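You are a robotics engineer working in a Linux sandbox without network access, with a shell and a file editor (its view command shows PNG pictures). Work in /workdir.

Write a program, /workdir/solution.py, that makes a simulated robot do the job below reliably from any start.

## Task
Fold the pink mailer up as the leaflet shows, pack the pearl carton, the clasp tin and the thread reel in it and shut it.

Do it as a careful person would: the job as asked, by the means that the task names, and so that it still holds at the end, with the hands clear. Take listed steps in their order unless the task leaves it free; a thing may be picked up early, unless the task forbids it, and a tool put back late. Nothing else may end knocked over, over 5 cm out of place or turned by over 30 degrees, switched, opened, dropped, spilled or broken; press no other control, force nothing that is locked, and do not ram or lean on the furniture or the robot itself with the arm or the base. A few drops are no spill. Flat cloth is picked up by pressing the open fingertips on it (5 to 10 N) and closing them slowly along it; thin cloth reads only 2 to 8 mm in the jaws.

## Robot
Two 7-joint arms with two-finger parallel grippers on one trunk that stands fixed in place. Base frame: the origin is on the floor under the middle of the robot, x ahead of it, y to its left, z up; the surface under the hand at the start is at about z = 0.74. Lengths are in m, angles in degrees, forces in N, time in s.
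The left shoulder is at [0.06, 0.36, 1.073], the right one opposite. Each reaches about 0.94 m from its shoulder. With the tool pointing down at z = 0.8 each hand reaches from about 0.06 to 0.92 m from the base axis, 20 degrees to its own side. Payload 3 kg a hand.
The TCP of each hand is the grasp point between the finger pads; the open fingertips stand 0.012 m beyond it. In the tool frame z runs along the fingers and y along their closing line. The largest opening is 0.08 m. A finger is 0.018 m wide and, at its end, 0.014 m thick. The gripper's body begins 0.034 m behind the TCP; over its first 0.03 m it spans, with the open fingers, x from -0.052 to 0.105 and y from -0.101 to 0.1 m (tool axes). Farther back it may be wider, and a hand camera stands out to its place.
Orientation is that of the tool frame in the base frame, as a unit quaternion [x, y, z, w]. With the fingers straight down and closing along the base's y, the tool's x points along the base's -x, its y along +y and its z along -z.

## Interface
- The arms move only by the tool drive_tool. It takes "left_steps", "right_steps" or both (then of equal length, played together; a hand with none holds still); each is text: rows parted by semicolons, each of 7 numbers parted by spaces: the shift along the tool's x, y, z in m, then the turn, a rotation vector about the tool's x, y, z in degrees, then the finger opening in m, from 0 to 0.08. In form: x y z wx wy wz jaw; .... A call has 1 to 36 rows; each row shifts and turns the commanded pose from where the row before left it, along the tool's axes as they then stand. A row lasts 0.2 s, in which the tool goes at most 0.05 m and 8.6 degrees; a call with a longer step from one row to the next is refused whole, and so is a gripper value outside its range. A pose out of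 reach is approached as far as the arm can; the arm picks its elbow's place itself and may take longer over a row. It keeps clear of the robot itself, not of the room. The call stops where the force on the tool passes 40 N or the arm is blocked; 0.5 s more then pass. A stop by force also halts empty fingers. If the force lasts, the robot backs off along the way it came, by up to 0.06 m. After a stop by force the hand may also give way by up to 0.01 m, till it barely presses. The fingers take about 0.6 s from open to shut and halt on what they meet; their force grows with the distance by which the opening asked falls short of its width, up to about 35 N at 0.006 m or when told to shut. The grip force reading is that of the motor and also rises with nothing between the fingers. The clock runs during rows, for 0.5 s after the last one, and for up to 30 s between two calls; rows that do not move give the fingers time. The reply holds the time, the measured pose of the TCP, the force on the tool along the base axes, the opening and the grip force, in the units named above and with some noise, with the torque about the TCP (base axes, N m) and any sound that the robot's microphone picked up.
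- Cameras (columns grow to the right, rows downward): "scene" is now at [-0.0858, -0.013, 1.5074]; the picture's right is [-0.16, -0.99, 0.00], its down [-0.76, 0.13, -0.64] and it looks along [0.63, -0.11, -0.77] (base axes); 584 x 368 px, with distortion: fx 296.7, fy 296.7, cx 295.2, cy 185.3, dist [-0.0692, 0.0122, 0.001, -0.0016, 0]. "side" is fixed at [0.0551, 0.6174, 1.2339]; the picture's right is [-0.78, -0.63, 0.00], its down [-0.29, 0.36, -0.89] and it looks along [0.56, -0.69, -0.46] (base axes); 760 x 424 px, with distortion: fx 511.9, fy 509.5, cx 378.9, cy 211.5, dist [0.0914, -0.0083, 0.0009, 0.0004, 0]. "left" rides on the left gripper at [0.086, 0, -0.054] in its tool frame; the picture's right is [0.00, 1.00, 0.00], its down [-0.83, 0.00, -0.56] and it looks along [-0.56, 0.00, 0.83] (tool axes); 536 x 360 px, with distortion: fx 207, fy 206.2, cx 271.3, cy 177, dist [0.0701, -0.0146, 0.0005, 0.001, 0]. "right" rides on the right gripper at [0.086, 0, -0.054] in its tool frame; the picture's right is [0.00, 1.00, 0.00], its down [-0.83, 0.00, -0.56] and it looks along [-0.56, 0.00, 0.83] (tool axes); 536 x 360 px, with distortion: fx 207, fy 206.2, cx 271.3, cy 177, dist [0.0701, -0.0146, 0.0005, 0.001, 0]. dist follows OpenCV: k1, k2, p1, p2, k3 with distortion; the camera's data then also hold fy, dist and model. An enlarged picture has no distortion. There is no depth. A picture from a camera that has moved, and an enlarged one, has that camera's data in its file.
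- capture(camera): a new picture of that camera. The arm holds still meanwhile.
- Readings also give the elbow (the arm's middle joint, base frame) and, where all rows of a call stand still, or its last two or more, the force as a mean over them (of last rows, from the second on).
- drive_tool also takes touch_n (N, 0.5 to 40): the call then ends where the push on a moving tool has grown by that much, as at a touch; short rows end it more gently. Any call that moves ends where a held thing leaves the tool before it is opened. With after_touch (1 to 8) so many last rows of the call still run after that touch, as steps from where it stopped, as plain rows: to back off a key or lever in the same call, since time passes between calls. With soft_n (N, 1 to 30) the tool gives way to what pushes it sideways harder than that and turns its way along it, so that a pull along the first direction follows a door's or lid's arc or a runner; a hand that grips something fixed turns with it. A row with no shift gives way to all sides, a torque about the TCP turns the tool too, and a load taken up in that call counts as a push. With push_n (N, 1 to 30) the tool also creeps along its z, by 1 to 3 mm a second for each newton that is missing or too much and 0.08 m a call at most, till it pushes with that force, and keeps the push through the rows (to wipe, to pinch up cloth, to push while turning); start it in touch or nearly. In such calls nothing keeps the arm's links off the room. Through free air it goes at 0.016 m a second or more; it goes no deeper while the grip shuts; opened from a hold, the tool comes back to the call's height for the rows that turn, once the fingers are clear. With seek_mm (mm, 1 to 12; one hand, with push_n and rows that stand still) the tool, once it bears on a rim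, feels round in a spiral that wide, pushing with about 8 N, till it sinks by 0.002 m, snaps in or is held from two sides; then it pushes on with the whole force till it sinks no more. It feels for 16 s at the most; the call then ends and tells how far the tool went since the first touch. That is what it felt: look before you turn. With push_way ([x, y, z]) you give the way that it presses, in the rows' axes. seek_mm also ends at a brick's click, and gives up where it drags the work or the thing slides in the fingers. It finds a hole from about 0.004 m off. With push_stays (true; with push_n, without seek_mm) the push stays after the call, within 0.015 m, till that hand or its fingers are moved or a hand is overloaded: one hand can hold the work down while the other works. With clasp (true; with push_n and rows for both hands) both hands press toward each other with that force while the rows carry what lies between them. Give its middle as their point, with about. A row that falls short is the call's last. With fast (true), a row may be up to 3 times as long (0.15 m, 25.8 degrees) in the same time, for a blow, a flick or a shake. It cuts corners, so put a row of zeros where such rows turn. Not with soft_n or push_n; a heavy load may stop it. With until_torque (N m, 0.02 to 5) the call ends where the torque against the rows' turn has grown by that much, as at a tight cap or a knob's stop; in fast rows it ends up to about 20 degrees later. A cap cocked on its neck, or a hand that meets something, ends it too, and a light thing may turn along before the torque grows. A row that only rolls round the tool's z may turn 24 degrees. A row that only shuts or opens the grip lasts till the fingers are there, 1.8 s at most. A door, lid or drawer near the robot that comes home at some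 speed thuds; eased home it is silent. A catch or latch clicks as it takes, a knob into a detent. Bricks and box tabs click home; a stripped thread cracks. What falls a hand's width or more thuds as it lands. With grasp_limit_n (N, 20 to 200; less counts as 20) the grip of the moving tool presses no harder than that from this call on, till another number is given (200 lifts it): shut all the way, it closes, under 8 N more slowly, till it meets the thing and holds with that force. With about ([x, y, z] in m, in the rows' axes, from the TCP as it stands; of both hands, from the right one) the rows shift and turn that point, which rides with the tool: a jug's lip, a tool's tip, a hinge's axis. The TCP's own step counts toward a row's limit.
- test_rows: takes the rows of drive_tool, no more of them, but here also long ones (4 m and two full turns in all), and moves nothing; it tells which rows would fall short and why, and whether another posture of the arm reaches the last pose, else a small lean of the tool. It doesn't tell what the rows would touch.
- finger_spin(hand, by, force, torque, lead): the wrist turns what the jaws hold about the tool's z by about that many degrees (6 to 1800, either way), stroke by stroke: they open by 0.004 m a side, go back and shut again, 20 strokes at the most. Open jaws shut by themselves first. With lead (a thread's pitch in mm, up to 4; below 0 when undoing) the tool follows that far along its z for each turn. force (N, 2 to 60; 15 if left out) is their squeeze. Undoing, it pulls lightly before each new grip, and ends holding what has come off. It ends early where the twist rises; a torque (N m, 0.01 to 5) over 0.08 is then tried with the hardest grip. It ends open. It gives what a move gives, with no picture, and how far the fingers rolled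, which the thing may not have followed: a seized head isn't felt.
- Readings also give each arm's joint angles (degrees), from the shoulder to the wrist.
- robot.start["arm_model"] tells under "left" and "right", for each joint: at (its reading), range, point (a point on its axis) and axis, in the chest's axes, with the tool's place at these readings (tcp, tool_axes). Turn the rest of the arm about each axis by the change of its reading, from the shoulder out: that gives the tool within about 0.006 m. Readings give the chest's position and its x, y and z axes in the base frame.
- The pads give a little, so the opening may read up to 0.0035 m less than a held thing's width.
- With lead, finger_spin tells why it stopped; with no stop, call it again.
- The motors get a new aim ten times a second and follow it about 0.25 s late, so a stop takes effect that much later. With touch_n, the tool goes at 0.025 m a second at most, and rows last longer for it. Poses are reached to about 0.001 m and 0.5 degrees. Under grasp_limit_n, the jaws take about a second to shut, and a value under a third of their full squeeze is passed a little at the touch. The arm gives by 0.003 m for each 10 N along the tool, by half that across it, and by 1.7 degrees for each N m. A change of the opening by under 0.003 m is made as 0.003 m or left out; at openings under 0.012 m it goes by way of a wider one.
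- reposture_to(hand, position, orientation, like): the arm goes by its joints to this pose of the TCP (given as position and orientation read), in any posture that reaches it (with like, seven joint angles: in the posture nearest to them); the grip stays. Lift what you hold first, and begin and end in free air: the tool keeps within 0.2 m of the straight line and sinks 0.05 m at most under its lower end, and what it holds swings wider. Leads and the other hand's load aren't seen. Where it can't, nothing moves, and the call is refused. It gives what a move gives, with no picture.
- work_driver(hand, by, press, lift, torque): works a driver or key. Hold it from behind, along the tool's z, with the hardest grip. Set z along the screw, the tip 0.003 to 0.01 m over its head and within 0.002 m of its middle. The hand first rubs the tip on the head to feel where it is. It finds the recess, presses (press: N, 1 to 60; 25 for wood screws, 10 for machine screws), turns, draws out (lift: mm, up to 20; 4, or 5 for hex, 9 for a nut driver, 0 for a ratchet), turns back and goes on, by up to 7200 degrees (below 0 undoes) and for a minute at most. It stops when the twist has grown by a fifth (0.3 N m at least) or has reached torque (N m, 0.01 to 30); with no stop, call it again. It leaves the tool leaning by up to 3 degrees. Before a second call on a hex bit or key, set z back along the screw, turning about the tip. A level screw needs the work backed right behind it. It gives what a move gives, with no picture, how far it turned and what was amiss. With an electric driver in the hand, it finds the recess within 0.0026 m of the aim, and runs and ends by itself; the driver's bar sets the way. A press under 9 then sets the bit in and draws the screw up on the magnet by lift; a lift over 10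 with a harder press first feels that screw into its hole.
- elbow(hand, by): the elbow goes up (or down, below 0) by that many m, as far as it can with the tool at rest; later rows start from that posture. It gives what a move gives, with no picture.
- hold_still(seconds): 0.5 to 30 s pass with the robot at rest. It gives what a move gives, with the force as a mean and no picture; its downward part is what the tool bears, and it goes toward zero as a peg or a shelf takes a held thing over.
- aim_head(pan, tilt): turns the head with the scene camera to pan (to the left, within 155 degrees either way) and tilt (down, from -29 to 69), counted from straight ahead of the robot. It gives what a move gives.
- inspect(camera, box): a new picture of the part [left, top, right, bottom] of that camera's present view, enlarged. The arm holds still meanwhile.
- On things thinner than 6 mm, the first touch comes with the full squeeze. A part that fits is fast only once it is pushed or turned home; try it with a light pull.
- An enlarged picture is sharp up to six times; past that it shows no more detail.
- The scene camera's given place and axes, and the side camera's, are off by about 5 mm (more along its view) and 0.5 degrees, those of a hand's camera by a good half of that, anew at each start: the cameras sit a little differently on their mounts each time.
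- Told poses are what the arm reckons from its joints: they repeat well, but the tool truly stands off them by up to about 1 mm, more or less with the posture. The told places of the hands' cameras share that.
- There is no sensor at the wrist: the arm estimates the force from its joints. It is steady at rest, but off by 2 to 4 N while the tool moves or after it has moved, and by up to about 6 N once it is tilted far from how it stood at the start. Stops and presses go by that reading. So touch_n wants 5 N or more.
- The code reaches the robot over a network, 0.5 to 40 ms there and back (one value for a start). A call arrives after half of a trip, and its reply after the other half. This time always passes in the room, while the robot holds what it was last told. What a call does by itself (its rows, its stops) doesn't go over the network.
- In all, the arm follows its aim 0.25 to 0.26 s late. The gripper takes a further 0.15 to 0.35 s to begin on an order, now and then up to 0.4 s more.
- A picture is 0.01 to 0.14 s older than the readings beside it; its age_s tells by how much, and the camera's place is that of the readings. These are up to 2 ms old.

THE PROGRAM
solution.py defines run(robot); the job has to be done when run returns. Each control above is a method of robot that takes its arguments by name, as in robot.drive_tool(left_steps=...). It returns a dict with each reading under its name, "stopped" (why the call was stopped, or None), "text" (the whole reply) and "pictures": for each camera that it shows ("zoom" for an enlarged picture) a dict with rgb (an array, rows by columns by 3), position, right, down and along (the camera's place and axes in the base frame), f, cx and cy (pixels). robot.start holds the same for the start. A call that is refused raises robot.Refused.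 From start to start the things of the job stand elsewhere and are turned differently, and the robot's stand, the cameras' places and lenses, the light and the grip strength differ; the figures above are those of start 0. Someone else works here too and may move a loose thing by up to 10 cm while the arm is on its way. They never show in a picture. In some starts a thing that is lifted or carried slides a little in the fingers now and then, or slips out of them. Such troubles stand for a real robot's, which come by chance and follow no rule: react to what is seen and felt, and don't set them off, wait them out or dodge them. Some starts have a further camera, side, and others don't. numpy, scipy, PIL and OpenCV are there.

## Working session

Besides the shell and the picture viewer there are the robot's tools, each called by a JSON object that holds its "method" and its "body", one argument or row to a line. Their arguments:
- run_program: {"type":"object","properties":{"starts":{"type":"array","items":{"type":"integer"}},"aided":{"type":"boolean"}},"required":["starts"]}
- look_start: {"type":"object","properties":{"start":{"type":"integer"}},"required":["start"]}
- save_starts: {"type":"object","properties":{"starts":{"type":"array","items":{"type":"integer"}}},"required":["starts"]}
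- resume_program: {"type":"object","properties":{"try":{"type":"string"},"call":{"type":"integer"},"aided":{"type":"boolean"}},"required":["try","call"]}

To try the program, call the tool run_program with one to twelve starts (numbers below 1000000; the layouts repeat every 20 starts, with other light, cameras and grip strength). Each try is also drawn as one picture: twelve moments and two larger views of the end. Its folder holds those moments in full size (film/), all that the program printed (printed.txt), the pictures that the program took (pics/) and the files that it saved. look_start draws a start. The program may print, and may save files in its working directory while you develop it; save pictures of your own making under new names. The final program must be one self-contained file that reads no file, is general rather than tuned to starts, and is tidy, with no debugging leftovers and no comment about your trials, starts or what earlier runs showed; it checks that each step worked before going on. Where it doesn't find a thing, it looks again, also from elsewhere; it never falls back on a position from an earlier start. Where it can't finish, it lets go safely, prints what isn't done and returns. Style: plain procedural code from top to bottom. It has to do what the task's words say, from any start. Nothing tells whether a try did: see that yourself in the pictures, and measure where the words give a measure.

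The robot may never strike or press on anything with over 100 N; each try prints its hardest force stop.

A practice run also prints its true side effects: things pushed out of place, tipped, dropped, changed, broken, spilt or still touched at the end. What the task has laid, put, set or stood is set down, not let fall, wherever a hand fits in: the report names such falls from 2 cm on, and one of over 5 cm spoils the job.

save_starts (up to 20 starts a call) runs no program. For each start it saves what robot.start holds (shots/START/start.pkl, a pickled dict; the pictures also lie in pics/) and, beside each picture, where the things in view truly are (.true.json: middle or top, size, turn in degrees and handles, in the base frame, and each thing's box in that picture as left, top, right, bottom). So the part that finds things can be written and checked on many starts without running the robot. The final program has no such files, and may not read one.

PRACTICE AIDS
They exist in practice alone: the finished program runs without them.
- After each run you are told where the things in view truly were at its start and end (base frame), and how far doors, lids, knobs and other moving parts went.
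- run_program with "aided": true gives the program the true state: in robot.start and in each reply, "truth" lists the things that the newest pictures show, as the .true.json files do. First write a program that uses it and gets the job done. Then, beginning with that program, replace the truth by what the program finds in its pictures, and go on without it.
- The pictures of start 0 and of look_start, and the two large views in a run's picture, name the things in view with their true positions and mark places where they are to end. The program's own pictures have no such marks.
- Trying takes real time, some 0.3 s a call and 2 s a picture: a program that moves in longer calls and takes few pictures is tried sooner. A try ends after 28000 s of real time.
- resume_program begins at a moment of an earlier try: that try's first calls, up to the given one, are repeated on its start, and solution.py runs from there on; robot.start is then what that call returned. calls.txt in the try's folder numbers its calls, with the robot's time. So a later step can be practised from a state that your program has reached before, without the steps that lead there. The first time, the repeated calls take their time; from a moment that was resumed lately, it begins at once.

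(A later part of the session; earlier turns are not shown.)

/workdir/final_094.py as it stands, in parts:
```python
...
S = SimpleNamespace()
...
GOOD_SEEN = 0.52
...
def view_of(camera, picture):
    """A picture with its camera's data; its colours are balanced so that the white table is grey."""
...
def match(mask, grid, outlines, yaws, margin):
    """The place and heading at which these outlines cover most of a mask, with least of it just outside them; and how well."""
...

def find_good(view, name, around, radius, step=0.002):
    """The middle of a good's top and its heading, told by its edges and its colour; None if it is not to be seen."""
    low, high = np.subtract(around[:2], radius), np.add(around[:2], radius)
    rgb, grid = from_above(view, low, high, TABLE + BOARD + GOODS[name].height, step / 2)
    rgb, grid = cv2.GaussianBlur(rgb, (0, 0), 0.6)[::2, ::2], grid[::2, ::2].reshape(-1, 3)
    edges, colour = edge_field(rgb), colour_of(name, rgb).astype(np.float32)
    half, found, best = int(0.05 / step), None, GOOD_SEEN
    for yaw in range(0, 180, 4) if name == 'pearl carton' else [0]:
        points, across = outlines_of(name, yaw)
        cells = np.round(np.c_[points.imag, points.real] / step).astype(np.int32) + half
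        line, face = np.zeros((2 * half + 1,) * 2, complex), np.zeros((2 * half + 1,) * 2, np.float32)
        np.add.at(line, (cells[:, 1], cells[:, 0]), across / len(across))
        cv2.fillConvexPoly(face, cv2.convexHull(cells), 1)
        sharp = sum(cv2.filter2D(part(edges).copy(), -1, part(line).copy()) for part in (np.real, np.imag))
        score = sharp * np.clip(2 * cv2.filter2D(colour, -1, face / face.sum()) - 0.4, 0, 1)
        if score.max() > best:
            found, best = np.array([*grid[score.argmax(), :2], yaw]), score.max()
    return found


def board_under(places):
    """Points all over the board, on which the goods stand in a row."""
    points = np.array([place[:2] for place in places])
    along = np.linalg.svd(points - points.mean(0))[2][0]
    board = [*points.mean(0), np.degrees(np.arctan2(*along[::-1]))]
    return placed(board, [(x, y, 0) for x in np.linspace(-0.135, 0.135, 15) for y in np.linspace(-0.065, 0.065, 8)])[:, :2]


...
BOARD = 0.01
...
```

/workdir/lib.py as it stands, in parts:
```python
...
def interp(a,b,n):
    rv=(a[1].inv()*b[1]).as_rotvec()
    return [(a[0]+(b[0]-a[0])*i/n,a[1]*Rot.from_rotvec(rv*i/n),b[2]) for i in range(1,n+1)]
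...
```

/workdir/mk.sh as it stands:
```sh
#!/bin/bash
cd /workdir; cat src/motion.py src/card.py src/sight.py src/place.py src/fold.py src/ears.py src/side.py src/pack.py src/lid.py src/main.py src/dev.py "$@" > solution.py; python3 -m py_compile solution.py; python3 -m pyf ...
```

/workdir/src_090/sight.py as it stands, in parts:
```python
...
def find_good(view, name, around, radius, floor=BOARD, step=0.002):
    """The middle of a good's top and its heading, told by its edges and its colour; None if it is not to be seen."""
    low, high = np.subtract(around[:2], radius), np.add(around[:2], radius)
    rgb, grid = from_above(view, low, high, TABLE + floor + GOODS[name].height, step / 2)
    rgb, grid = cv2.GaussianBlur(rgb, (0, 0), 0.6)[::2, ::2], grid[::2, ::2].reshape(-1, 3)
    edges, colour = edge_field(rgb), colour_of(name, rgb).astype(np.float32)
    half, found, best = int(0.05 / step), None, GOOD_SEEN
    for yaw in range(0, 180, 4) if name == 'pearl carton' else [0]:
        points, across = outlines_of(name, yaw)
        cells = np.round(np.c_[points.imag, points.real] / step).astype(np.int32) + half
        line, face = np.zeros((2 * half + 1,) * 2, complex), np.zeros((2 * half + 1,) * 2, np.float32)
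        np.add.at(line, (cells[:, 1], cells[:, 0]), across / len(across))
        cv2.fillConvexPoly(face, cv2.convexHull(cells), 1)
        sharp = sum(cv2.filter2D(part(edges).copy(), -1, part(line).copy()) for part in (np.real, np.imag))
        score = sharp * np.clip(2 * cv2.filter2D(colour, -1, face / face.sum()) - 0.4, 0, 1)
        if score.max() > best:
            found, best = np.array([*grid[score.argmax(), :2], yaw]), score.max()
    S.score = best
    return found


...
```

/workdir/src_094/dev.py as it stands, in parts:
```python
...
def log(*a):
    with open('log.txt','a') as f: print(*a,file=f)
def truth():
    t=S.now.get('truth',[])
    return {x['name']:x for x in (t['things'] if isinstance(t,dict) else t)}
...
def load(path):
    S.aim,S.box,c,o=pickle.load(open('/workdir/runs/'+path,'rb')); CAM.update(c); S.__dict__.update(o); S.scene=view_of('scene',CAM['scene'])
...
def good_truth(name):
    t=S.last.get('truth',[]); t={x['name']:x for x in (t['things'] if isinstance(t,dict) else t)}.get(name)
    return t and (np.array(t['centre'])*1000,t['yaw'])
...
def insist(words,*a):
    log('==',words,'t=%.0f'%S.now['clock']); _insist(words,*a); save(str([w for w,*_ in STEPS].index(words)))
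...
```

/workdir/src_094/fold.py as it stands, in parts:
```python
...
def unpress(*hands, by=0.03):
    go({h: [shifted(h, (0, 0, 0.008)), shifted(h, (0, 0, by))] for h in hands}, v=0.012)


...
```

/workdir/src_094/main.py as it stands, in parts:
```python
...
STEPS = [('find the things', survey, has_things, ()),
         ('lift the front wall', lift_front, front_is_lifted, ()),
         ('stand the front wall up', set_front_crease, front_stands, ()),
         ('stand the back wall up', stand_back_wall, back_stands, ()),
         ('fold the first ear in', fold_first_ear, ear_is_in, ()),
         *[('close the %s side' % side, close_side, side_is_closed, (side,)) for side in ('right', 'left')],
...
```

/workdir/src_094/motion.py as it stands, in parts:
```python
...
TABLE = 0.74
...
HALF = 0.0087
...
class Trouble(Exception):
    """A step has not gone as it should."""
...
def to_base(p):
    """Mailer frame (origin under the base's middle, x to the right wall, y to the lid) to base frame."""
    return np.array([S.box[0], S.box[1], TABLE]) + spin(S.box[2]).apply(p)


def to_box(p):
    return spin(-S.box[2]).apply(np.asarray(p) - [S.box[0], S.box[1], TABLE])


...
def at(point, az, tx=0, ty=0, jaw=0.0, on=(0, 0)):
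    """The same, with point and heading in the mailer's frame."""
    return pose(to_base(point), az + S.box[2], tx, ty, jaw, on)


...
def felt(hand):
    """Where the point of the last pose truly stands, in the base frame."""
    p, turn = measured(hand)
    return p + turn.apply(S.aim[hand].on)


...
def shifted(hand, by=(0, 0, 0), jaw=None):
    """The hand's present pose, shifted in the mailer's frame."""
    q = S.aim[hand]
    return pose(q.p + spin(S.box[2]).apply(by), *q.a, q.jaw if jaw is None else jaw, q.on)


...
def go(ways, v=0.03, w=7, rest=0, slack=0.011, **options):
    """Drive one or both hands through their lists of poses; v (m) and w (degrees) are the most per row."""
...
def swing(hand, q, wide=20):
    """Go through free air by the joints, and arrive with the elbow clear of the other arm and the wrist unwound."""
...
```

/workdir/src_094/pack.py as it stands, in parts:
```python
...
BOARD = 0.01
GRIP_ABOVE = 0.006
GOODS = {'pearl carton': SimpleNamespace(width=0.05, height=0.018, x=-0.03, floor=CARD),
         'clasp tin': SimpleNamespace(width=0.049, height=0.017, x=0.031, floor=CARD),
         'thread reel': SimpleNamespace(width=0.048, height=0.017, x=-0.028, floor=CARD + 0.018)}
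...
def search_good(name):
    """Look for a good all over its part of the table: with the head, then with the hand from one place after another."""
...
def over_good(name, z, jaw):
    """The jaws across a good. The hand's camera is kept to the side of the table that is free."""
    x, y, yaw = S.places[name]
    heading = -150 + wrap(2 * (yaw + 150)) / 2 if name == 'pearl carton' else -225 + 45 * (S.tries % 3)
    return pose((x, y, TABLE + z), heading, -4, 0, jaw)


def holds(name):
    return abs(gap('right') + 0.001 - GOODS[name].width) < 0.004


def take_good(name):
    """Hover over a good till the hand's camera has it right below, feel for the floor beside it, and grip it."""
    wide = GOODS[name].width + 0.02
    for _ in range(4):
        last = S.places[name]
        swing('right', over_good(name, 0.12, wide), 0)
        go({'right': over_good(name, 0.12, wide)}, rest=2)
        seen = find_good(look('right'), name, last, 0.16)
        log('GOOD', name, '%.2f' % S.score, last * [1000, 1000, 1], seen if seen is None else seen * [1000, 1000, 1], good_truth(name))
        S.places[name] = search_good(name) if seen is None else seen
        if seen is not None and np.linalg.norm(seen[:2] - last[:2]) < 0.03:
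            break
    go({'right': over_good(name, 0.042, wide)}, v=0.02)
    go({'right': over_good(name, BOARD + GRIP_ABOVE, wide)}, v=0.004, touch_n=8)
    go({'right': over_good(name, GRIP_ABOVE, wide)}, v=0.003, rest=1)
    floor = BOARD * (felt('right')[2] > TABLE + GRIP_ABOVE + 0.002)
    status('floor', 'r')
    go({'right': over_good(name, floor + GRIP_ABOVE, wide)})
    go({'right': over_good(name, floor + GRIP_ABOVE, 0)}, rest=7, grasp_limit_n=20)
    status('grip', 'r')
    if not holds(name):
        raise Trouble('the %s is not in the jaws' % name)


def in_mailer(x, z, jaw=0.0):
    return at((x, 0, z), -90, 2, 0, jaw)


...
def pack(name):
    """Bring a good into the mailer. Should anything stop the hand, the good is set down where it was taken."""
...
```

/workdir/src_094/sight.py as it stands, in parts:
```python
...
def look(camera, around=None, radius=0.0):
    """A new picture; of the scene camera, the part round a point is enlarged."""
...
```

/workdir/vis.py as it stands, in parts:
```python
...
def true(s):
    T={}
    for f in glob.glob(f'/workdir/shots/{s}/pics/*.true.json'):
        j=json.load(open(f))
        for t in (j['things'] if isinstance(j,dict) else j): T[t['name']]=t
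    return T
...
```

```bash
cd /workdir && cat src/fold.py | sed -n 1,75p; cat src/ears.py | sed -n 1,25p; ls runs/095_start80/pics | tail -40 | tr '\n' ' '; cat runs/095_start80/pics/$(ls runs/095_start80/pics | grep right.json | tail -1) | head -c 900
```

```text
# The front wall and the back wall

WALL = 0.063


def press(hand, x, y, az, tx=0, ty=0, jaw=0.0, on=(0, 0), over=0.004):
    """Come down on the flat card and press it to the table."""
    travel({hand: at((x, y, 0.03), az, tx, ty, jaw, on)})
    go({hand: at((x, y, 0.007), az, tx, ty, jaw, on)}, v=0.008)
    go({hand: at((x, y, CARD - over), az, tx, ty, jaw, on)}, v=0.003)


def unpress(*hands, by=0.03):
    go({h: [shifted(h, (0, 0, 0.008)), shifted(h, (0, 0, by))] for h in hands}, v=0.012)


def outer_face(r, angle):
    """How far out from its crease and how high a point of a raised panel's outer face stands."""
    return r * cd(angle) + CARD / 2 * sd(angle), r * sd(angle) + CARD / 2 * (1 - cd(angle))


def raise_front_wall():
    """The wall hangs over the table's edge: a slanted finger takes it from below and bends it well past upright."""
    finger = lambda out, z, lean, up=0: at((0.04, -0.054 - out, z), -90, lean, -15, on=(-HALF, -0.012, TIP - up))
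    lean = lambda a: np.interp(a, (30, 90), (18, 23))
    arc = lambda a: finger(*outer_face(0.05, a), lean(a)) if a > 75 else finger(*outer_face(WALL - 0.002, a), lean(a), 0.013)
    holder = dict(az=90, tx=26, jaw=0.04, on=(HALF, 0))
    swing('right', finger(WALL + 0.02, 0.1, 18), -10)
    swing('left', at((0.02, 0.02, 0.12), **holder), 35)
    press('left', 0.02, -0.01, **holder)
    go({'right': [finger(WALL + 0.02, 0, 18, 0.013), finger(WALL + 0.004, 0, 18, 0.013)]}, v=0.015)
    go({'right': [arc(a) for a in range(0, 111, 10)]}, v=0.004, rest=10)
    status('a110')
    go({'right': [arc(a) for a in range(100, 69, -10)] + [finger(0.045, 0.045, 18), finger(0.05, 0.1, 18)]}, v=0.012)
    unpress('left', by=0.1)


def on_front(grip, angle=90, jaw=0.0, by=(0, 0, 0), r=None):
    """The fingers astride the front wall, which stands at this angle."""
    s = SIDE[grip.hand]
    upright = at((grip.x * s, -0.054, CARD / 2 + (r or grip.r)), 90 - 90 * s, grip.lean, 0, jaw)
    q = turned(upright, (0, -0.054, CARD / 2), (90 - angle, 0, 0))
    q.p += spin(S.box[2]).apply(by)
    return q


def take_front(hand, angle, r, lean=0):
    """Pinch the front wall, which leans out at this angle, and set it upright."""
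    grip = SimpleNamespace(hand=hand, x=0.04, r=r, lean=lean)
    slant = max(angle, 72)
    low = r * sd(angle) / sd(slant)
    ahead = (0, low * cd(slant) - r * cd(angle), 0)
    reach(hand, on_front(grip, slant, 0.06, ahead, 0.12))
    go({hand: on_front(grip, slant, 0.06, ahead, 0.09)}, v=0.01)
    go({hand: on_front(grip, slant, 0.06, ahead, low)}, v=0.015)
    go({hand: [on_front(grip, slant, 0.02, ahead, low), on_front(grip, slant, 0.012)]}, v=0.003)
    go({hand: on_front(grip, slant)}, rest=4)
    go({hand: on_front(grip)}, w=4, rest=2)
    status('up', hand[0])
    check_pinch(hand)
    grip.r += 1.3 * (felt(hand)[2] - S.aim[hand].p[2]) - 0.002
    return grip


def leave_front(grip, angle=80):
    go({grip.hand: on_front(grip, angle)}, w=4)
    go({grip.hand: on_front(grip, angle, 0.05)}, rest=3)
    go({grip.hand: on_front(grip, angle, 0.05, r=0.09)})


def set_front_crease():
    """Card springs back, so the wall is held well past upright for a while."""
    for angle, r, most, rest in (52, 0.028, 116, 10), (66, 0.046, 129, 70):


# The ears

def other(hand):
    return HANDS[hand == 'left']


def sided(hand, point, az, tx=0, ty=0, jaw=0.0, on=(0, 0)):
    """A pose that is given for the right hand at the right side; mirrored for the left hand."""
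    s = SIDE[hand]
    return at((s * point[0], point[1], point[2]), 90 + s * (az - 90), tx, s * ty, jaw, (on[0], s * on[1], *on[2:]))


def moved(q, hand, out, y, z):
    """A pose shifted out to the hand's own side, toward the lid and up."""
    return pose(q.p + spin(S.box[2]).apply((SIDE[hand] * out, y, z)), *q.a, q.jaw, q.on)


def touching(hand, panel, spot, angles, az, tx=0, ty=0, jaw=0.0, clear=0.0):
    """The fingertips' foremost corner on a spot of a panel's outer face (given for the right side)."""
    point, beyond = folded(panel, [(*spot, CARD / 2 + clear), (*spot, 1)], angles)
    out = turn_of((az, tx, ty)).inv().apply(beyond - point)
    return sided(hand, point, az, tx, ty, jaw, (-np.sign(out[0]) * HALF, -np.sign(out[1]) * (0.012 + jaw / 2)))

427_zoom.json 427_zoom.png 430_zoom.json 430_zoom.png 434_right.json 434_right.png 436_zoom.json 436_zoom.png 439_right.json 439_right.png 442_zoom.json 442_zoom.png 445_zoom.json 445_zoom.png 448_right.json 448_right.png 450_zoom.json 450_zoom.png 453_right.json 453_right.png 456_zoom.json 456_zoom.png 459_zoom.json 459_zoom.png 462_right.json 462_right.png 465_zoom.json 465_zoom.png 468_right.json 468_right.png 470_zoom.json 470_zoom.png 473_zoom.json 473_zoom.png 476_right.json 476_right.png 478_zoom.json 478_zoom.png 479_zoom.json 479_zoom.png {"position": [0.4148, 0.1843, 0.9285], "right": [-0.1771, 0.9842, 0.0009], "down": [0.7962, 0.1428, 0.5879], "along": [0.5784, 0.1049, -0.809], "f": 207.0, "cx": 271.3, "cy": 177.0, "fy": 206.2, "dist": [0.0701, -0.0146, 0.0005, 0.001, 0], "model": "radial", "age_s": 0.019}
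```

```bash
cd /workdir && grep -H -iE "leant|wall" runs/09[0-5]*/log.txt | grep -iE "leant|TEXT" | cut -c1-220 | head; for s in 092_start21 092_start27; do grep -B3 -A3 ELBOW runs/$s/log.txt | cut -c1-170; echo; done; grep -h "^J \|swing right" runs/095_start93/log.txt | sed -n '1,3p'; grep -n "pack the" -A4 runs/090_start13/log.txt | cut -c1-150; cat kin.py | head -60
```

```text
runs/090_start10/log.txt:abort    l[-418.1 -9.9 239.8] F[-1 -0 0] g29.4 r[399.0 -24.2 260.4] F[-1 -1 -1] g69.8 LIW=88 LWT=91 M(-8 5 1 y8 t0) RWT=90 the right forearm leant on something, up to 24 N / stopped (right hand):
runs/090_start15/log.txt:abort    l[-374.8 15.0 240.1] F[-0 0 0] g28.5 r[448.2 -37.0 264.9] F[0 0 -1] g69.8 LIW=88 LWT=91 M(5 -1 1 y0 t0) RLW=-8 the right forearm leant on something, up to 12 N / stopped (right hand): th
a100     l[19.1 21.1 199.1] F[0 -1 3] r[150.9 -1.4 3.1] F[3 -0 15] BW=93 FW=74 L=10 M(0 1 2 y0 t0) TF=3 
a139     l[19.9 -12.2 63.7] F[-0 2 2] r[150.7 -1.6 3.1] F[5 0 16] BW=137 FW=74 L=5 M(0 1 2 y0 t0) RBE=-3 RLW=-19 
back     l[19.5 170.1 257.6] F[0 -2 1] r[150.6 -1.5 3.1] F[3 -0 14] BW=79 FW=74 M(0 1 2 y0 t0) 
ELBOW -428 drive_tool
swing left [ 59. -16. -88. 131. -21.  52. -76.] err [-0.1  0.4  0.1] BW=79 FW=74 M(0 1 2 y0 t0)
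swing right [ 63. -10. -43. 140.  -9.  48. -63.] err [ 0.1 -0.  -0.1] M(0 1 2 y0 t0)
LOOK  0.88 [374.1 209.1 -89.7] err [-1.1  0.9 -0.3] B 81 L 1

a100     l[19.4 21.7 199.3] F[-1 2 0] r[150.4 -1.3 2.5] F[2 1 17] BW=92 FW=74 L=10 M(-1 -0 2 y0 t0) TF=3 
a139     l[20.2 -12.2 63.6] F[0 3 3] r[150.4 -1.7 2.4] F[2 -1 18] BW=136 FW=74 L=4 M(-1 -0 2 y0 t0) RBE=-2 RLW=-18 
back     l[19.9 170.2 257.5] F[-1 -0 0] r[150.3 -1.4 2.5] F[2 0 15] BW=79 FW=74 M(-1 -0 2 y0 t0) 
ELBOW -428 drive_tool
swing left [ 59. -16. -88. 131. -21.  52. -75.] err [ 0.5 -0.2  0.3] BW=79 FW=74 M(-1 -0 2 y0 t0)
swing right [ 62. -10. -42. 140.  -9.  48. -64.] err [ 0.2 -0.3 -0.1] M(-1 -0 2 y0 t0)
LOOK  0.87 [374.1 208.9 -89.4] err [-0.1  2.1 -0.6] B 80 L 0

swing right [ 62. -10. -42. 140.  -9.  48. -64.] err [0.2 0.4 0.3] M(11 -12 1 y-1 t0)
swing right [ 63. -10. -42. 140.  -9.  48. -63.] err [0.3 0.1 0.3] M(-111 -172 2 y1 t0)
swing right [ 63. -10. -43. 140.  -9.  48. -63.] err [ 0.   0.1 -0.1] M(35 -7 2 y42 t0)
import numpy as np,pickle
from scipy.spatial.transform import Rotation as Rot
exec(open('/workdir/src/motion.py').read())
np.set_printoptions(precision=3,suppress=True,linewidth=200)
M=pickle.load(open('/workdir/shots/0/start.pkl','rb'))['arm_model']
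def fk(h,q):
    m=M[h]; R=np.eye(3); t=np.array([0,0,1.073]); P=[];A=[]
    for i in range(7):
        p=np.array(m['point'][i]);a=np.array(m['axis'][i]);P.append(R@p+t);A.append(R@a)
        r=Rot.from_rotvec(a*np.radians(q[i]-m['at'][i])).as_matrix()
        t=t+R@(p-r@p);R=R@r
    return np.array(P),np.array(A),R@np.array(m['tcp'])+t,R@np.array(m['tool_axes']).T
S.model=M; S.now={'chest position':[0,0,1.073]}
def ik(h,ps,sw=0):
    ps=unwound(h,ps); q=posture(h,ps,sw); return q,np.linalg.norm(arm_at(h,q)[1]-tcp_of(ps)[0])*5
def swivel(h,q,P=None):
    if P is None:P=fk(h,q)[0]
    u=P[4]-P[0];u/=np.linalg.norm(u);e=P[3]-P[0];up=np.array([0,0,1.])-u*u[2];up/=np.linalg.norm(up)
    return np.degrees(np.arctan2(SIDE[h]*e@np.cross(u,up),e@up))
def caps(h,q):
    P,A,t,R=fk(h,q);x,y,z=R.T;b=A[5]*SIDE[h];f=P[4]-P[3];f/=np.linalg.norm(f)
    return {'upper':(P[0],P[3],.065),'fore':(P[3],P[4]-.2*f,.06),'bulge':(P[4]-.16*f+.06*b,P[4]+.08*b,.048),'w6':(P[4]+.08*b,P[4],.05),'w7':(t-.25*z,t-.12*z,.048),
      'hand':(t-.065*z-.073*y,t-.065*z+.073*y,.031),'cam':(t-.065*z+.088*x,t-.1*z+.04*x,.02),'block':(t-.07*z-.033*x,t-.075*z-.033*x,.02),'fing':(t,t-.04*z,.015)}
def segd(a,b):
    s=np.linspace(0,1,25)[:,None];U=a[0]+s*(a[1]-a[0]);V=b[0]+s*(b[1]-b[0])
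    return np.linalg.norm(U[:,None]-V[None],axis=2).min()-a[2]-b[2]
def clear(ql,qr):
    L,R=caps('left',ql),caps('right',qr)
    d=sorted((segd(a,b),i,j) for i,a in L.items() for j,b in R.items())
    return '%.0f %s-%s'%(d[0][0]*1000,d[0][1],d[0][2])
def pair(pl,pr,sws=((0,0),(25,0),(0,25),(25,25)),show=False):
    o=[]
    for a,b in sws:
        (ql,c1),(qr,c2)=ik('left',pl,a),ik('right',pr,b)
        o.append(clear(ql,qr)+('!' if max(c1,c2)>0.01 else ''))
        if show: print(np.round(ql),np.round(qr))
    return ' | '.join(o)
```

```bash
cd /workdir && ls runs/095_start93/pics | grep -E "^3[4-5]" | tr '\n' ' '; ls runs/095_start93/film; python3 - <<'E'
import json,glob
for s in range(20):
    f=sorted(glob.glob(f'shots/{s}/pics/*scene.true.json'))
    if not f: continue
    t=json.load(open(f[0])); t=t['things'] if isinstance(t,dict) else t
    T={x['name']:x for x in t}
    print(s,*[(n.split()[1],[round(v*1000) for v in T[n]['centre'][:2]],round(T[n]['yaw'])) for n in('pearl carton','clasp tin','thread reel') if n in T])
print(sorted(n for n in T if 'pink' not in n))
E
```

```text
342_right.json 342_right.png 349_zoom.json 349_zoom.png 356_right.json 356_right.png 00_0s.png
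01_34s.png
02_69s.png
03_102s.png
04_149s.png
05_219s.png
06_306s.png
07_432s.png
08_597s.png
09_698s.png
10_818s.png
11_929s.png
0 ('carton', [628, -228], -80) ('tin', [549, -242], -84) ('reel', [469, -242], -84)
1 ('carton', [445, -362], -175) ('tin', [439, -282], -179) ('reel', [446, -202], -179)
2 ('carton', [641, -178], -83) ('tin', [561, -187], -87) ('reel', [481, -183], -87)
3 ('carton', [561, -243], -95) ('tin', [481, -235], -99) ('reel', [403, -213], -99)
4 ('carton', [543, -244], -87) ('tin', [463, -247], -91) ('reel', [383, -237], -91)
5 ('carton', [461, -355], 179) ('tin', [463, -275], 175) ('reel', [480, -196], 175)
6 ('carton', [659, -170], -82) ('tin', [579, -180], -86) ('reel', [499, -177], -86)
7 ('carton', [375, -188], 93) ('tin', [456, -185], 89) ('reel', [535, -195], 89)
8 ('carton', [802, -183], -96) ('tin', [722, -173], -100) ('reel', [645, -150], -100)
9 ('carton', [621, -238], -90) ('tin', [540, -238], -94) ('reel', [461, -224], -94)
10 ('carton', [577, -194], 140) ('tin', [629, -133], 136) ('reel', [691, -81], 136)
11 ('carton', [494, -195], 89) ('tin', [575, -197], 85) ('reel', [654, -212], 85)
12 ('carton', [714, -202], -84) ('tin', [634, -210], -88) ('reel', [554, -204], -88)
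13 ('carton', [345, -266], 13) ('tin', [363, -344], 9) ('reel', [367, -425], 9)
14 ('carton', [596, -291], -105) ('tin', [519, -270], -109) ('reel', [446, -236], -109)
15 ('carton', [488, -178], 138) ('tin', [542, -118], 134) ('reel', [605, -69], 134)
16 ('carton', [418, -156], 3) ('tin', [422, -236], -1) ('reel', [411, -316], -1)
17 ('carton', [490, -170], 23) ('tin', [521, -244], 19) ('reel', [539, -322], 19)
18 ('carton', [527, -175], -9) ('tin', [514, -254], -13) ('reel', [488, -330], -13)
19 ('carton', [435, -226], 92) ('tin', [515, -224], 88) ('reel', [595, -236], 88)
['beige project board', 'clasp tin', 'mailer leaflet', 'pearl carton', 'thread reel']
```

```bash
cd /workdir && cat > t3.py <<'E'
import sys,glob,json,pickle,re,numpy as np
from PIL import Image
exec(open('final_094.py').read())
np.set_printoptions(precision=1,suppress=True,linewidth=200)
def pic(f):
    p=json.load(open(f)); p['rgb']=np.array(Image.open(f.replace('.json','.png')).convert('RGB')); return p
src=open('final_094.py').read()
fg=src[src.index('def find_good'):src.index('def board_under')].replace('radius, step=0.002','radius, floor, step=0.002').replace('TABLE + BOARD +','TABLE + floor +').replace('return found','return found,best').replace('None, GOOD_SEEN','None, 0')
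exec(fg)
for R in sorted(glob.glob('runs/09[35]_*')):
    st=glob.glob(R+'/state_6.pkl')
    if not st: continue
    S.mounts=pickle.load(open(st[0],'rb'))[3]['mounts']
    G=[]
    for l in open(R+'/log.txt'):
        m=re.match(r'GOOD (\w+ \w+) .*array\(\[(.*?)\]\)',l)
        if m: G.append((m[1],np.array([float(v) for v in m[2].split(',')])/1000))
    k=0
    for f in sorted(glob.glob(R+'/pics/*_right.json')):
        p=pic(f)
        if k>=len(G) or not abs(p['position'][2]-0.92)<0.004: continue
        name,t=G[k]; k+=1
        v=view_of('right',p)
        o=[find_good(v,name,t,0.08,fl) for fl in (0,BOARD)]
        tf=int(t[2]>0.753)
        print(R[5:],name[-6:],'board' if tf else 'TABLE',*['%.2f %s'%(s,(a[:2]-t[:2])*1000) for a,s in o],'' if (o[1][1]>o[0][1])==tf else 'WRONG')
E
python3 t3.py
```

```text
(no output)
```

```bash
cd /workdir && for f in runs/095_start80/pics/*_right.json; do python3 -c "
import json,sys;p=json.load(open('$f'));print('$f'[-14:],p['position'],end=' | ')"; done; ls runs/093_start42 runs/095_start80 | tr '\n' ' '
```

```text
000_right.json [0.3875, -0.2767, 1.0517] | 037_right.json [0.2849, 0.1582, 1.0263] | 040_right.json [0.4418, 0.0014, 1.0259] | 044_right.json [0.5965, 0.1574, 1.0261] | 304_right.json [0.6303, -0.2989, 0.9317] | 320_right.json [0.4008, 0.199, 0.928] | 325_right.json [0.4009, -0.0561, 0.9325] | 339_right.json [0.4019, 0.1993, 0.9281] | 343_right.json [0.4801, -0.1756, 0.9322] | 355_right.json [0.4004, 0.2036, 0.9281] | 361_right.json [0.5405, -0.2084, 0.9313] | 376_right.json [0.4006, 0.2042, 0.9287] | 381_right.json [0.5164, -0.1941, 0.9318] | 395_right.json [0.4001, 0.2044, 0.9279] | 400_right.json [0.5088, -0.0727, 0.9319] | 414_right.json [0.4012, 0.2041, 0.9276] | 418_right.json [0.403, -0.1736, 0.9318] | 434_right.json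 [0.3998, 0.1985, 0.928] | 439_right.json [0.4045, 0.055, 0.9319] | 448_right.json [0.4, 0.2006, 0.928] | 453_right.json [0.4279, -0.0021, 0.932] | 462_right.json [0.4, 0.2004, 0.9281] | 468_right.json [0.4292, 0.1131, 0.9322] | 476_right.json [0.4148, 0.1843, 0.9285] | runs/093_start42: calls.txt film film.png log.txt pics printed.txt solution.py state_0.pkl state_1.pkl state_10.pkl state_11.pkl state_12.pkl state_2.pkl state_3.pkl state_4.pkl state_5.pkl state_6.pkl state_7.pkl state_8.pkl state_9.pkl state_placed.pkl  runs/095_start80: calls.txt film film.png log.txt pics printed.txt solution.py state_0.pkl state_1.pkl state_2.pkl state_3.pkl state_4.pkl state_5.pkl state_6.pkl state_7.pkl state_8.pkl state_placed.pkl 
```

```bash
cd /workdir && sed -i 's/-0.92)<0.004/-0.932)<0.0018/' t3.py && python3 t3.py
```

```text
093_start42 carton board 0.66 [-2.  6.] 0.79 [0. 2.] 
093_start42 sp tin board 0.85 [ 2. -2.] 0.80 [0. 2.] WRONG
093_start42 d reel board 0.94 [ 2. -2.] 0.93 [0. 0.] WRONG
093_start42 d reel board 0.93 [4. 0.] 0.91 [0. 2.] WRONG
093_start43 carton board 0.82 [0. 4.] 0.83 [0. 0.] 
093_start43 sp tin board 0.79 [ 2. -2.] 0.77 [-2.  2.] WRONG
093_start43 d reel board 0.91 [ 4. -4.] 0.92 [0. 0.] 
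093_start44 carton board 0.73 [2. 6.] 0.79 [0. 0.] 
093_start44 sp tin board 0.82 [ 4. -4.] 0.79 [2. 0.] WRONG
093_start44 d reel board 0.93 [ 4. -2.] 0.95 [0. 0.] 
093_start45 carton board 0.79 [4. 0.] 0.84 [-4.  0.] 
093_start45 sp tin board 0.82 [ 4. -2.] 0.80 [0. 2.] WRONG
093_start45 d reel board 0.95 [ 4. -4.] 0.95 [0. 0.] 
093_start48 carton board 0.77 [0. 4.] 0.80 [ 0. -2.] 
093_start48 sp tin board 0.80 [ 4. -4.] 0.75 [ 0. -2.] WRONG
093_start48 d reel board 0.92 [ 2. -4.] 0.93 [ 0. -2.] 
093_start49 carton board 0.81 [0. 2.] 0.81 [ 0. -2.] 
093_start49 sp tin board 0.82 [ 2. -4.] 0.77 [0. 0.] WRONG
093_start49 d reel board 0.94 [ 4. -4.] 0.94 [0. 0.] WRONG
093_start51 carton board 0.78 [2. 6.] 0.74 [2. 0.] WRONG
093_start51 sp tin board 0.78 [ 6. -4.] 0.77 [2. 2.] WRONG
093_start51 d reel board 0.95 [ 4. -4.] 0.94 [2. 0.] WRONG
093_start54 carton board 0.74 [0. 4.] 0.79 [0. 0.] 
093_start54 sp tin board 0.79 [ 2. -4.] 0.70 [0. 2.] WRONG
093_start54 d reel board 0.92 [ 2. -2.] 0.95 [0. 0.] 
093_start56 carton board 0.86 [4. 2.] 0.85 [0. 2.] WRONG
093_start56 sp tin board 0.82 [ 2. -2.] 0.83 [0. 2.] 
093_start56 d reel board 0.93 [ 4. -2.] 0.93 [0. 2.] 
093_start57 carton board 0.82 [4. 2.] 0.77 [-2.  0.] WRONG
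093_start57 sp tin board 0.78 [ 4. -2.] 0.79 [0. 0.] 
093_start57 d reel board 0.92 [ 2. -2.] 0.94 [-2.  0.] 
093_start57 d reel board 0.89 [2. 0.] 0.89 [-2.  0.] 
093_start58 carton board 0.82 [ 4. -2.] 0.81 [0. 0.] WRONG
093_start58 sp tin board 0.87 [ 4. -4.] 0.84 [0. 0.] WRONG
093_start58 d reel board 0.92 [ 4. -4.] 0.93 [0. 0.] 
093_start59 carton board 0.65 [0. 4.] 0.79 [2. 0.] 
093_start59 sp tin board 0.82 [ 4. -4.] 0.77 [2. 2.] WRONG
093_start59 d reel board 0.95 [ 4. -4.] 0.94 [0. 0.] WRONG
095_start80 carton board 0.75 [-2.  4.] 0.80 [-2.  0.] 
095_start80 carton TABLE 0.88 [-4.  0.] 0.82 [-10.   0.] 
095_start80 sp tin board 0.76 [ 4. -4.] 0.72 [0. 0.] WRONG
095_start80 sp tin board 0.78 [4. 0.] 0.73 [-2.  0.] WRONG
095_start80 sp tin TABLE 0.71 [-2.  0.] 0.58 [-8. -2.] 
095_start80 sp tin TABLE 0.73 [-2.  2.] 0.71 [-6.  4.] 
095_start80 d reel board 0.93 [ 2. -4.] 0.93 [0. 0.] 
095_start80 d reel TABLE 0.86 [-2. -2.] 0.83 [-10.   0.] 
095_start80 d reel TABLE 0.91 [-2.  0.] 0.91 [-8. -6.] 
095_start80 d reel TABLE 0.95 [0. 0.] 0.92 [-8.  6.] 
095_start81 carton board 0.81 [4. 0.] 0.81 [0. 0.] 
095_start81 sp tin board 0.83 [ 4. -2.] 0.80 [0. 2.] WRONG
095_start81 d reel board 0.94 [ 4. -2.] 0.94 [0. 0.] WRONG
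095_start82 carton board 0.70 [0. 6.] 0.81 [0. 2.] 
095_start82 sp tin board 0.80 [ 4. -2.] 0.73 [2. 2.] WRONG
095_start82 d reel board 0.93 [ 4. -2.] 0.94 [2. 2.] 
095_start93 carton board 0.79 [2. 0.] 0.82 [-2.  0.] 
095_start93 carton TABLE 0.82 [-4.  2.] 0.80 [-8.  0.] 
095_start93 sp tin board 0.77 [ 2. -4.] 0.76 [-2.  0.] WRONG
095_start93 sp tin TABLE 0.70 [0. 0.] 0.65 [-6.  4.] 
095_start93 d reel board 0.93 [ 2. -2.] 0.92 [0. 0.] WRONG
095_start93 d reel board 0.90 [4. 2.] 0.89 [-4.  2.] WRONG
095_start93 d reel TABLE 0.92 [0. 2.] 0.92 [-8. -4.] WRONG
095_start93 d reel TABLE 0.94 [-2.  2.] 0.90 [-8.  8.] 
```

```bash
cd /workdir && python3 - <<'E'
p='src/pack.py'; s=open(p).read()
s=s.replace("GRIP_ABOVE = 0.006\n","GRIP_ABOVE = 0.006\nELBOW_ROOM = 0.24\n".replace('ELBOW_ROOM','HAND_ROOM'))
a=s.index('def take_good'); b=s.index('def in_mailer')
s=s[:a]+'''def draw_clear(name):
    """A good that has fallen close to the mailer leaves the hand no room, so a slanted fingertip slides it away."""
    x, y, _ = to_box([*S.places[name][:2], TABLE])
    if x > HAND_ROOM - 0.015 or abs(y) > 0.12:
        return
    if x < 0.1 and y > -0.07:
        raise Trouble('the %s lies where the hand cannot get at it' % name)
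    tip = lambda x, up: at((x, y, GOODS[name].height + up), -90, 15, -20, 0, (HALF, -0.012))
    swing('right', tip(HAND_ROOM, 0.1), 0)
    go({'right': [tip(HAND_ROOM, 0.08), tip(x + 0.01, 0.05)]}, v=0.015, rest=3)
    go({'right': tip(x, -0.002)}, v=0.004, touch_n=15)
    status('on top', 'r')
    go({'right': tip(HAND_ROOM, -0.002)}, v=0.008)
    status('drawn', 'r')
    unpress('right', by=0.1)
    S.places[name][:2] = to_base((HAND_ROOM, y, 0))[:2]


def hover(name, jaw):
    """Go over a good till the hand's camera has it right below; gives that camera's place."""
    for _ in range(4):
        draw_clear(name)
        last = S.places[name]
        swing('right', over_good(name, 0.12, jaw), 0)
        go({'right': over_good(name, 0.12, jaw)}, rest=2)
        view = look('right')
        seen = find_good(view, name, last, 0.16)
        log('GOOD', name, '%.2f' % S.score, last * [1000, 1000, 1], seen if seen is None else seen * [1000, 1000, 1], good_truth(name))
        S.places[name] = search_good(name) if seen is None else seen
        if seen is not None and np.linalg.norm(seen[:2] - last[:2]) < 0.03:
            return view.position
    raise Trouble('the hand does not find the %s' % name)


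def take_good(name):
    """Feel for the board beside a good, and grip it. On the bare table, it lies farther from the camera than it seemed."""
    wide = GOODS[name].width + 0.02
    eye = hover(name, wide)
    go({'right': over_good(name, 0.042, wide)}, v=0.02)
    go({'right': over_good(name, BOARD + GRIP_ABOVE, wide)}, v=0.004, touch_n=8)
    go({'right': over_good(name, BOARD - 0.0025, wide)}, v=0.002, rest=1)
    floor = BOARD * (felt('right')[2] > TABLE + BOARD - 0.001)
    status('floor', 'r')
    S.places[name][:2] += (S.places[name][:2] - eye[:2]) * (BOARD - floor) / (eye[2] - TABLE - BOARD - GOODS[name].height)
    go({'right': over_good(name, floor + GRIP_ABOVE, wide)})
    go({'right': over_good(name, floor + GRIP_ABOVE, 0)}, rest=7, grasp_limit_n=20)
    status('grip', 'r')
    log('AT', S.places[name] * [1000, 1000, 1])
    if not holds(name):
        raise Trouble('the %s is not in the jaws' % name)


'''+s[b:]
open(p,'w').write(s)
E
cat > exp/sab2.py <<'E'

PLAN={}
def once(key):
    v=PLAN.pop(key,None)
    if v: log('SABOTAGE',key,v)
    return v
_status=status
def status(tag='',hands='lr'):
    _status(tag,hands)
    if once((S.step,tag)): raise Trouble('forced')
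_put=put_good
def put_good(name):
    x=once(name)
    if x:
        way=[shifted('right',(0,0,0.034)),in_mailer(0.26,0.05),in_mailer(0.24,0.05)]
        way+=[in_mailer(0.15,0.095)]*(x<0.15)+[in_mailer(x,np.interp(x,(0.15,0.24),(0.095,0.05)))]
        go({'right':way},v=0.02); go({'right':shifted('right',jaw=0.07)},rest=3); go({'right':shifted('right',jaw=0)},rest=4)
        raise Trouble('forced drop')
    _put(name)
def job():
    c=truth()['pearl carton']['centre']; k=min(range(6),key=lambda k:np.hypot(*(np.array([(628,-228),(345,-266),(488,-178),(445,-362),(802,-183),(418,-156)][k])/1000-c[:2])))
    xs=[(0.15,0.2,0.125),(0.125,0.17,0.15),(0.2,0.125,0.18),(0.1,0.14,0.09),(0.05,0.1,0.21),(0.175,0.08,0.11)][k]
    PLAN.update(zip(GOODS,xs))
    if k<2: PLAN[('shut the lid',('l48','l80')[k])]=1
    for step in STEPS:
        S.step=step[0]; insist(*step)
    print('DONE')
E
./mk.sh exp/sab2.py
```

```text
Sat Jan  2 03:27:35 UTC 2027
```

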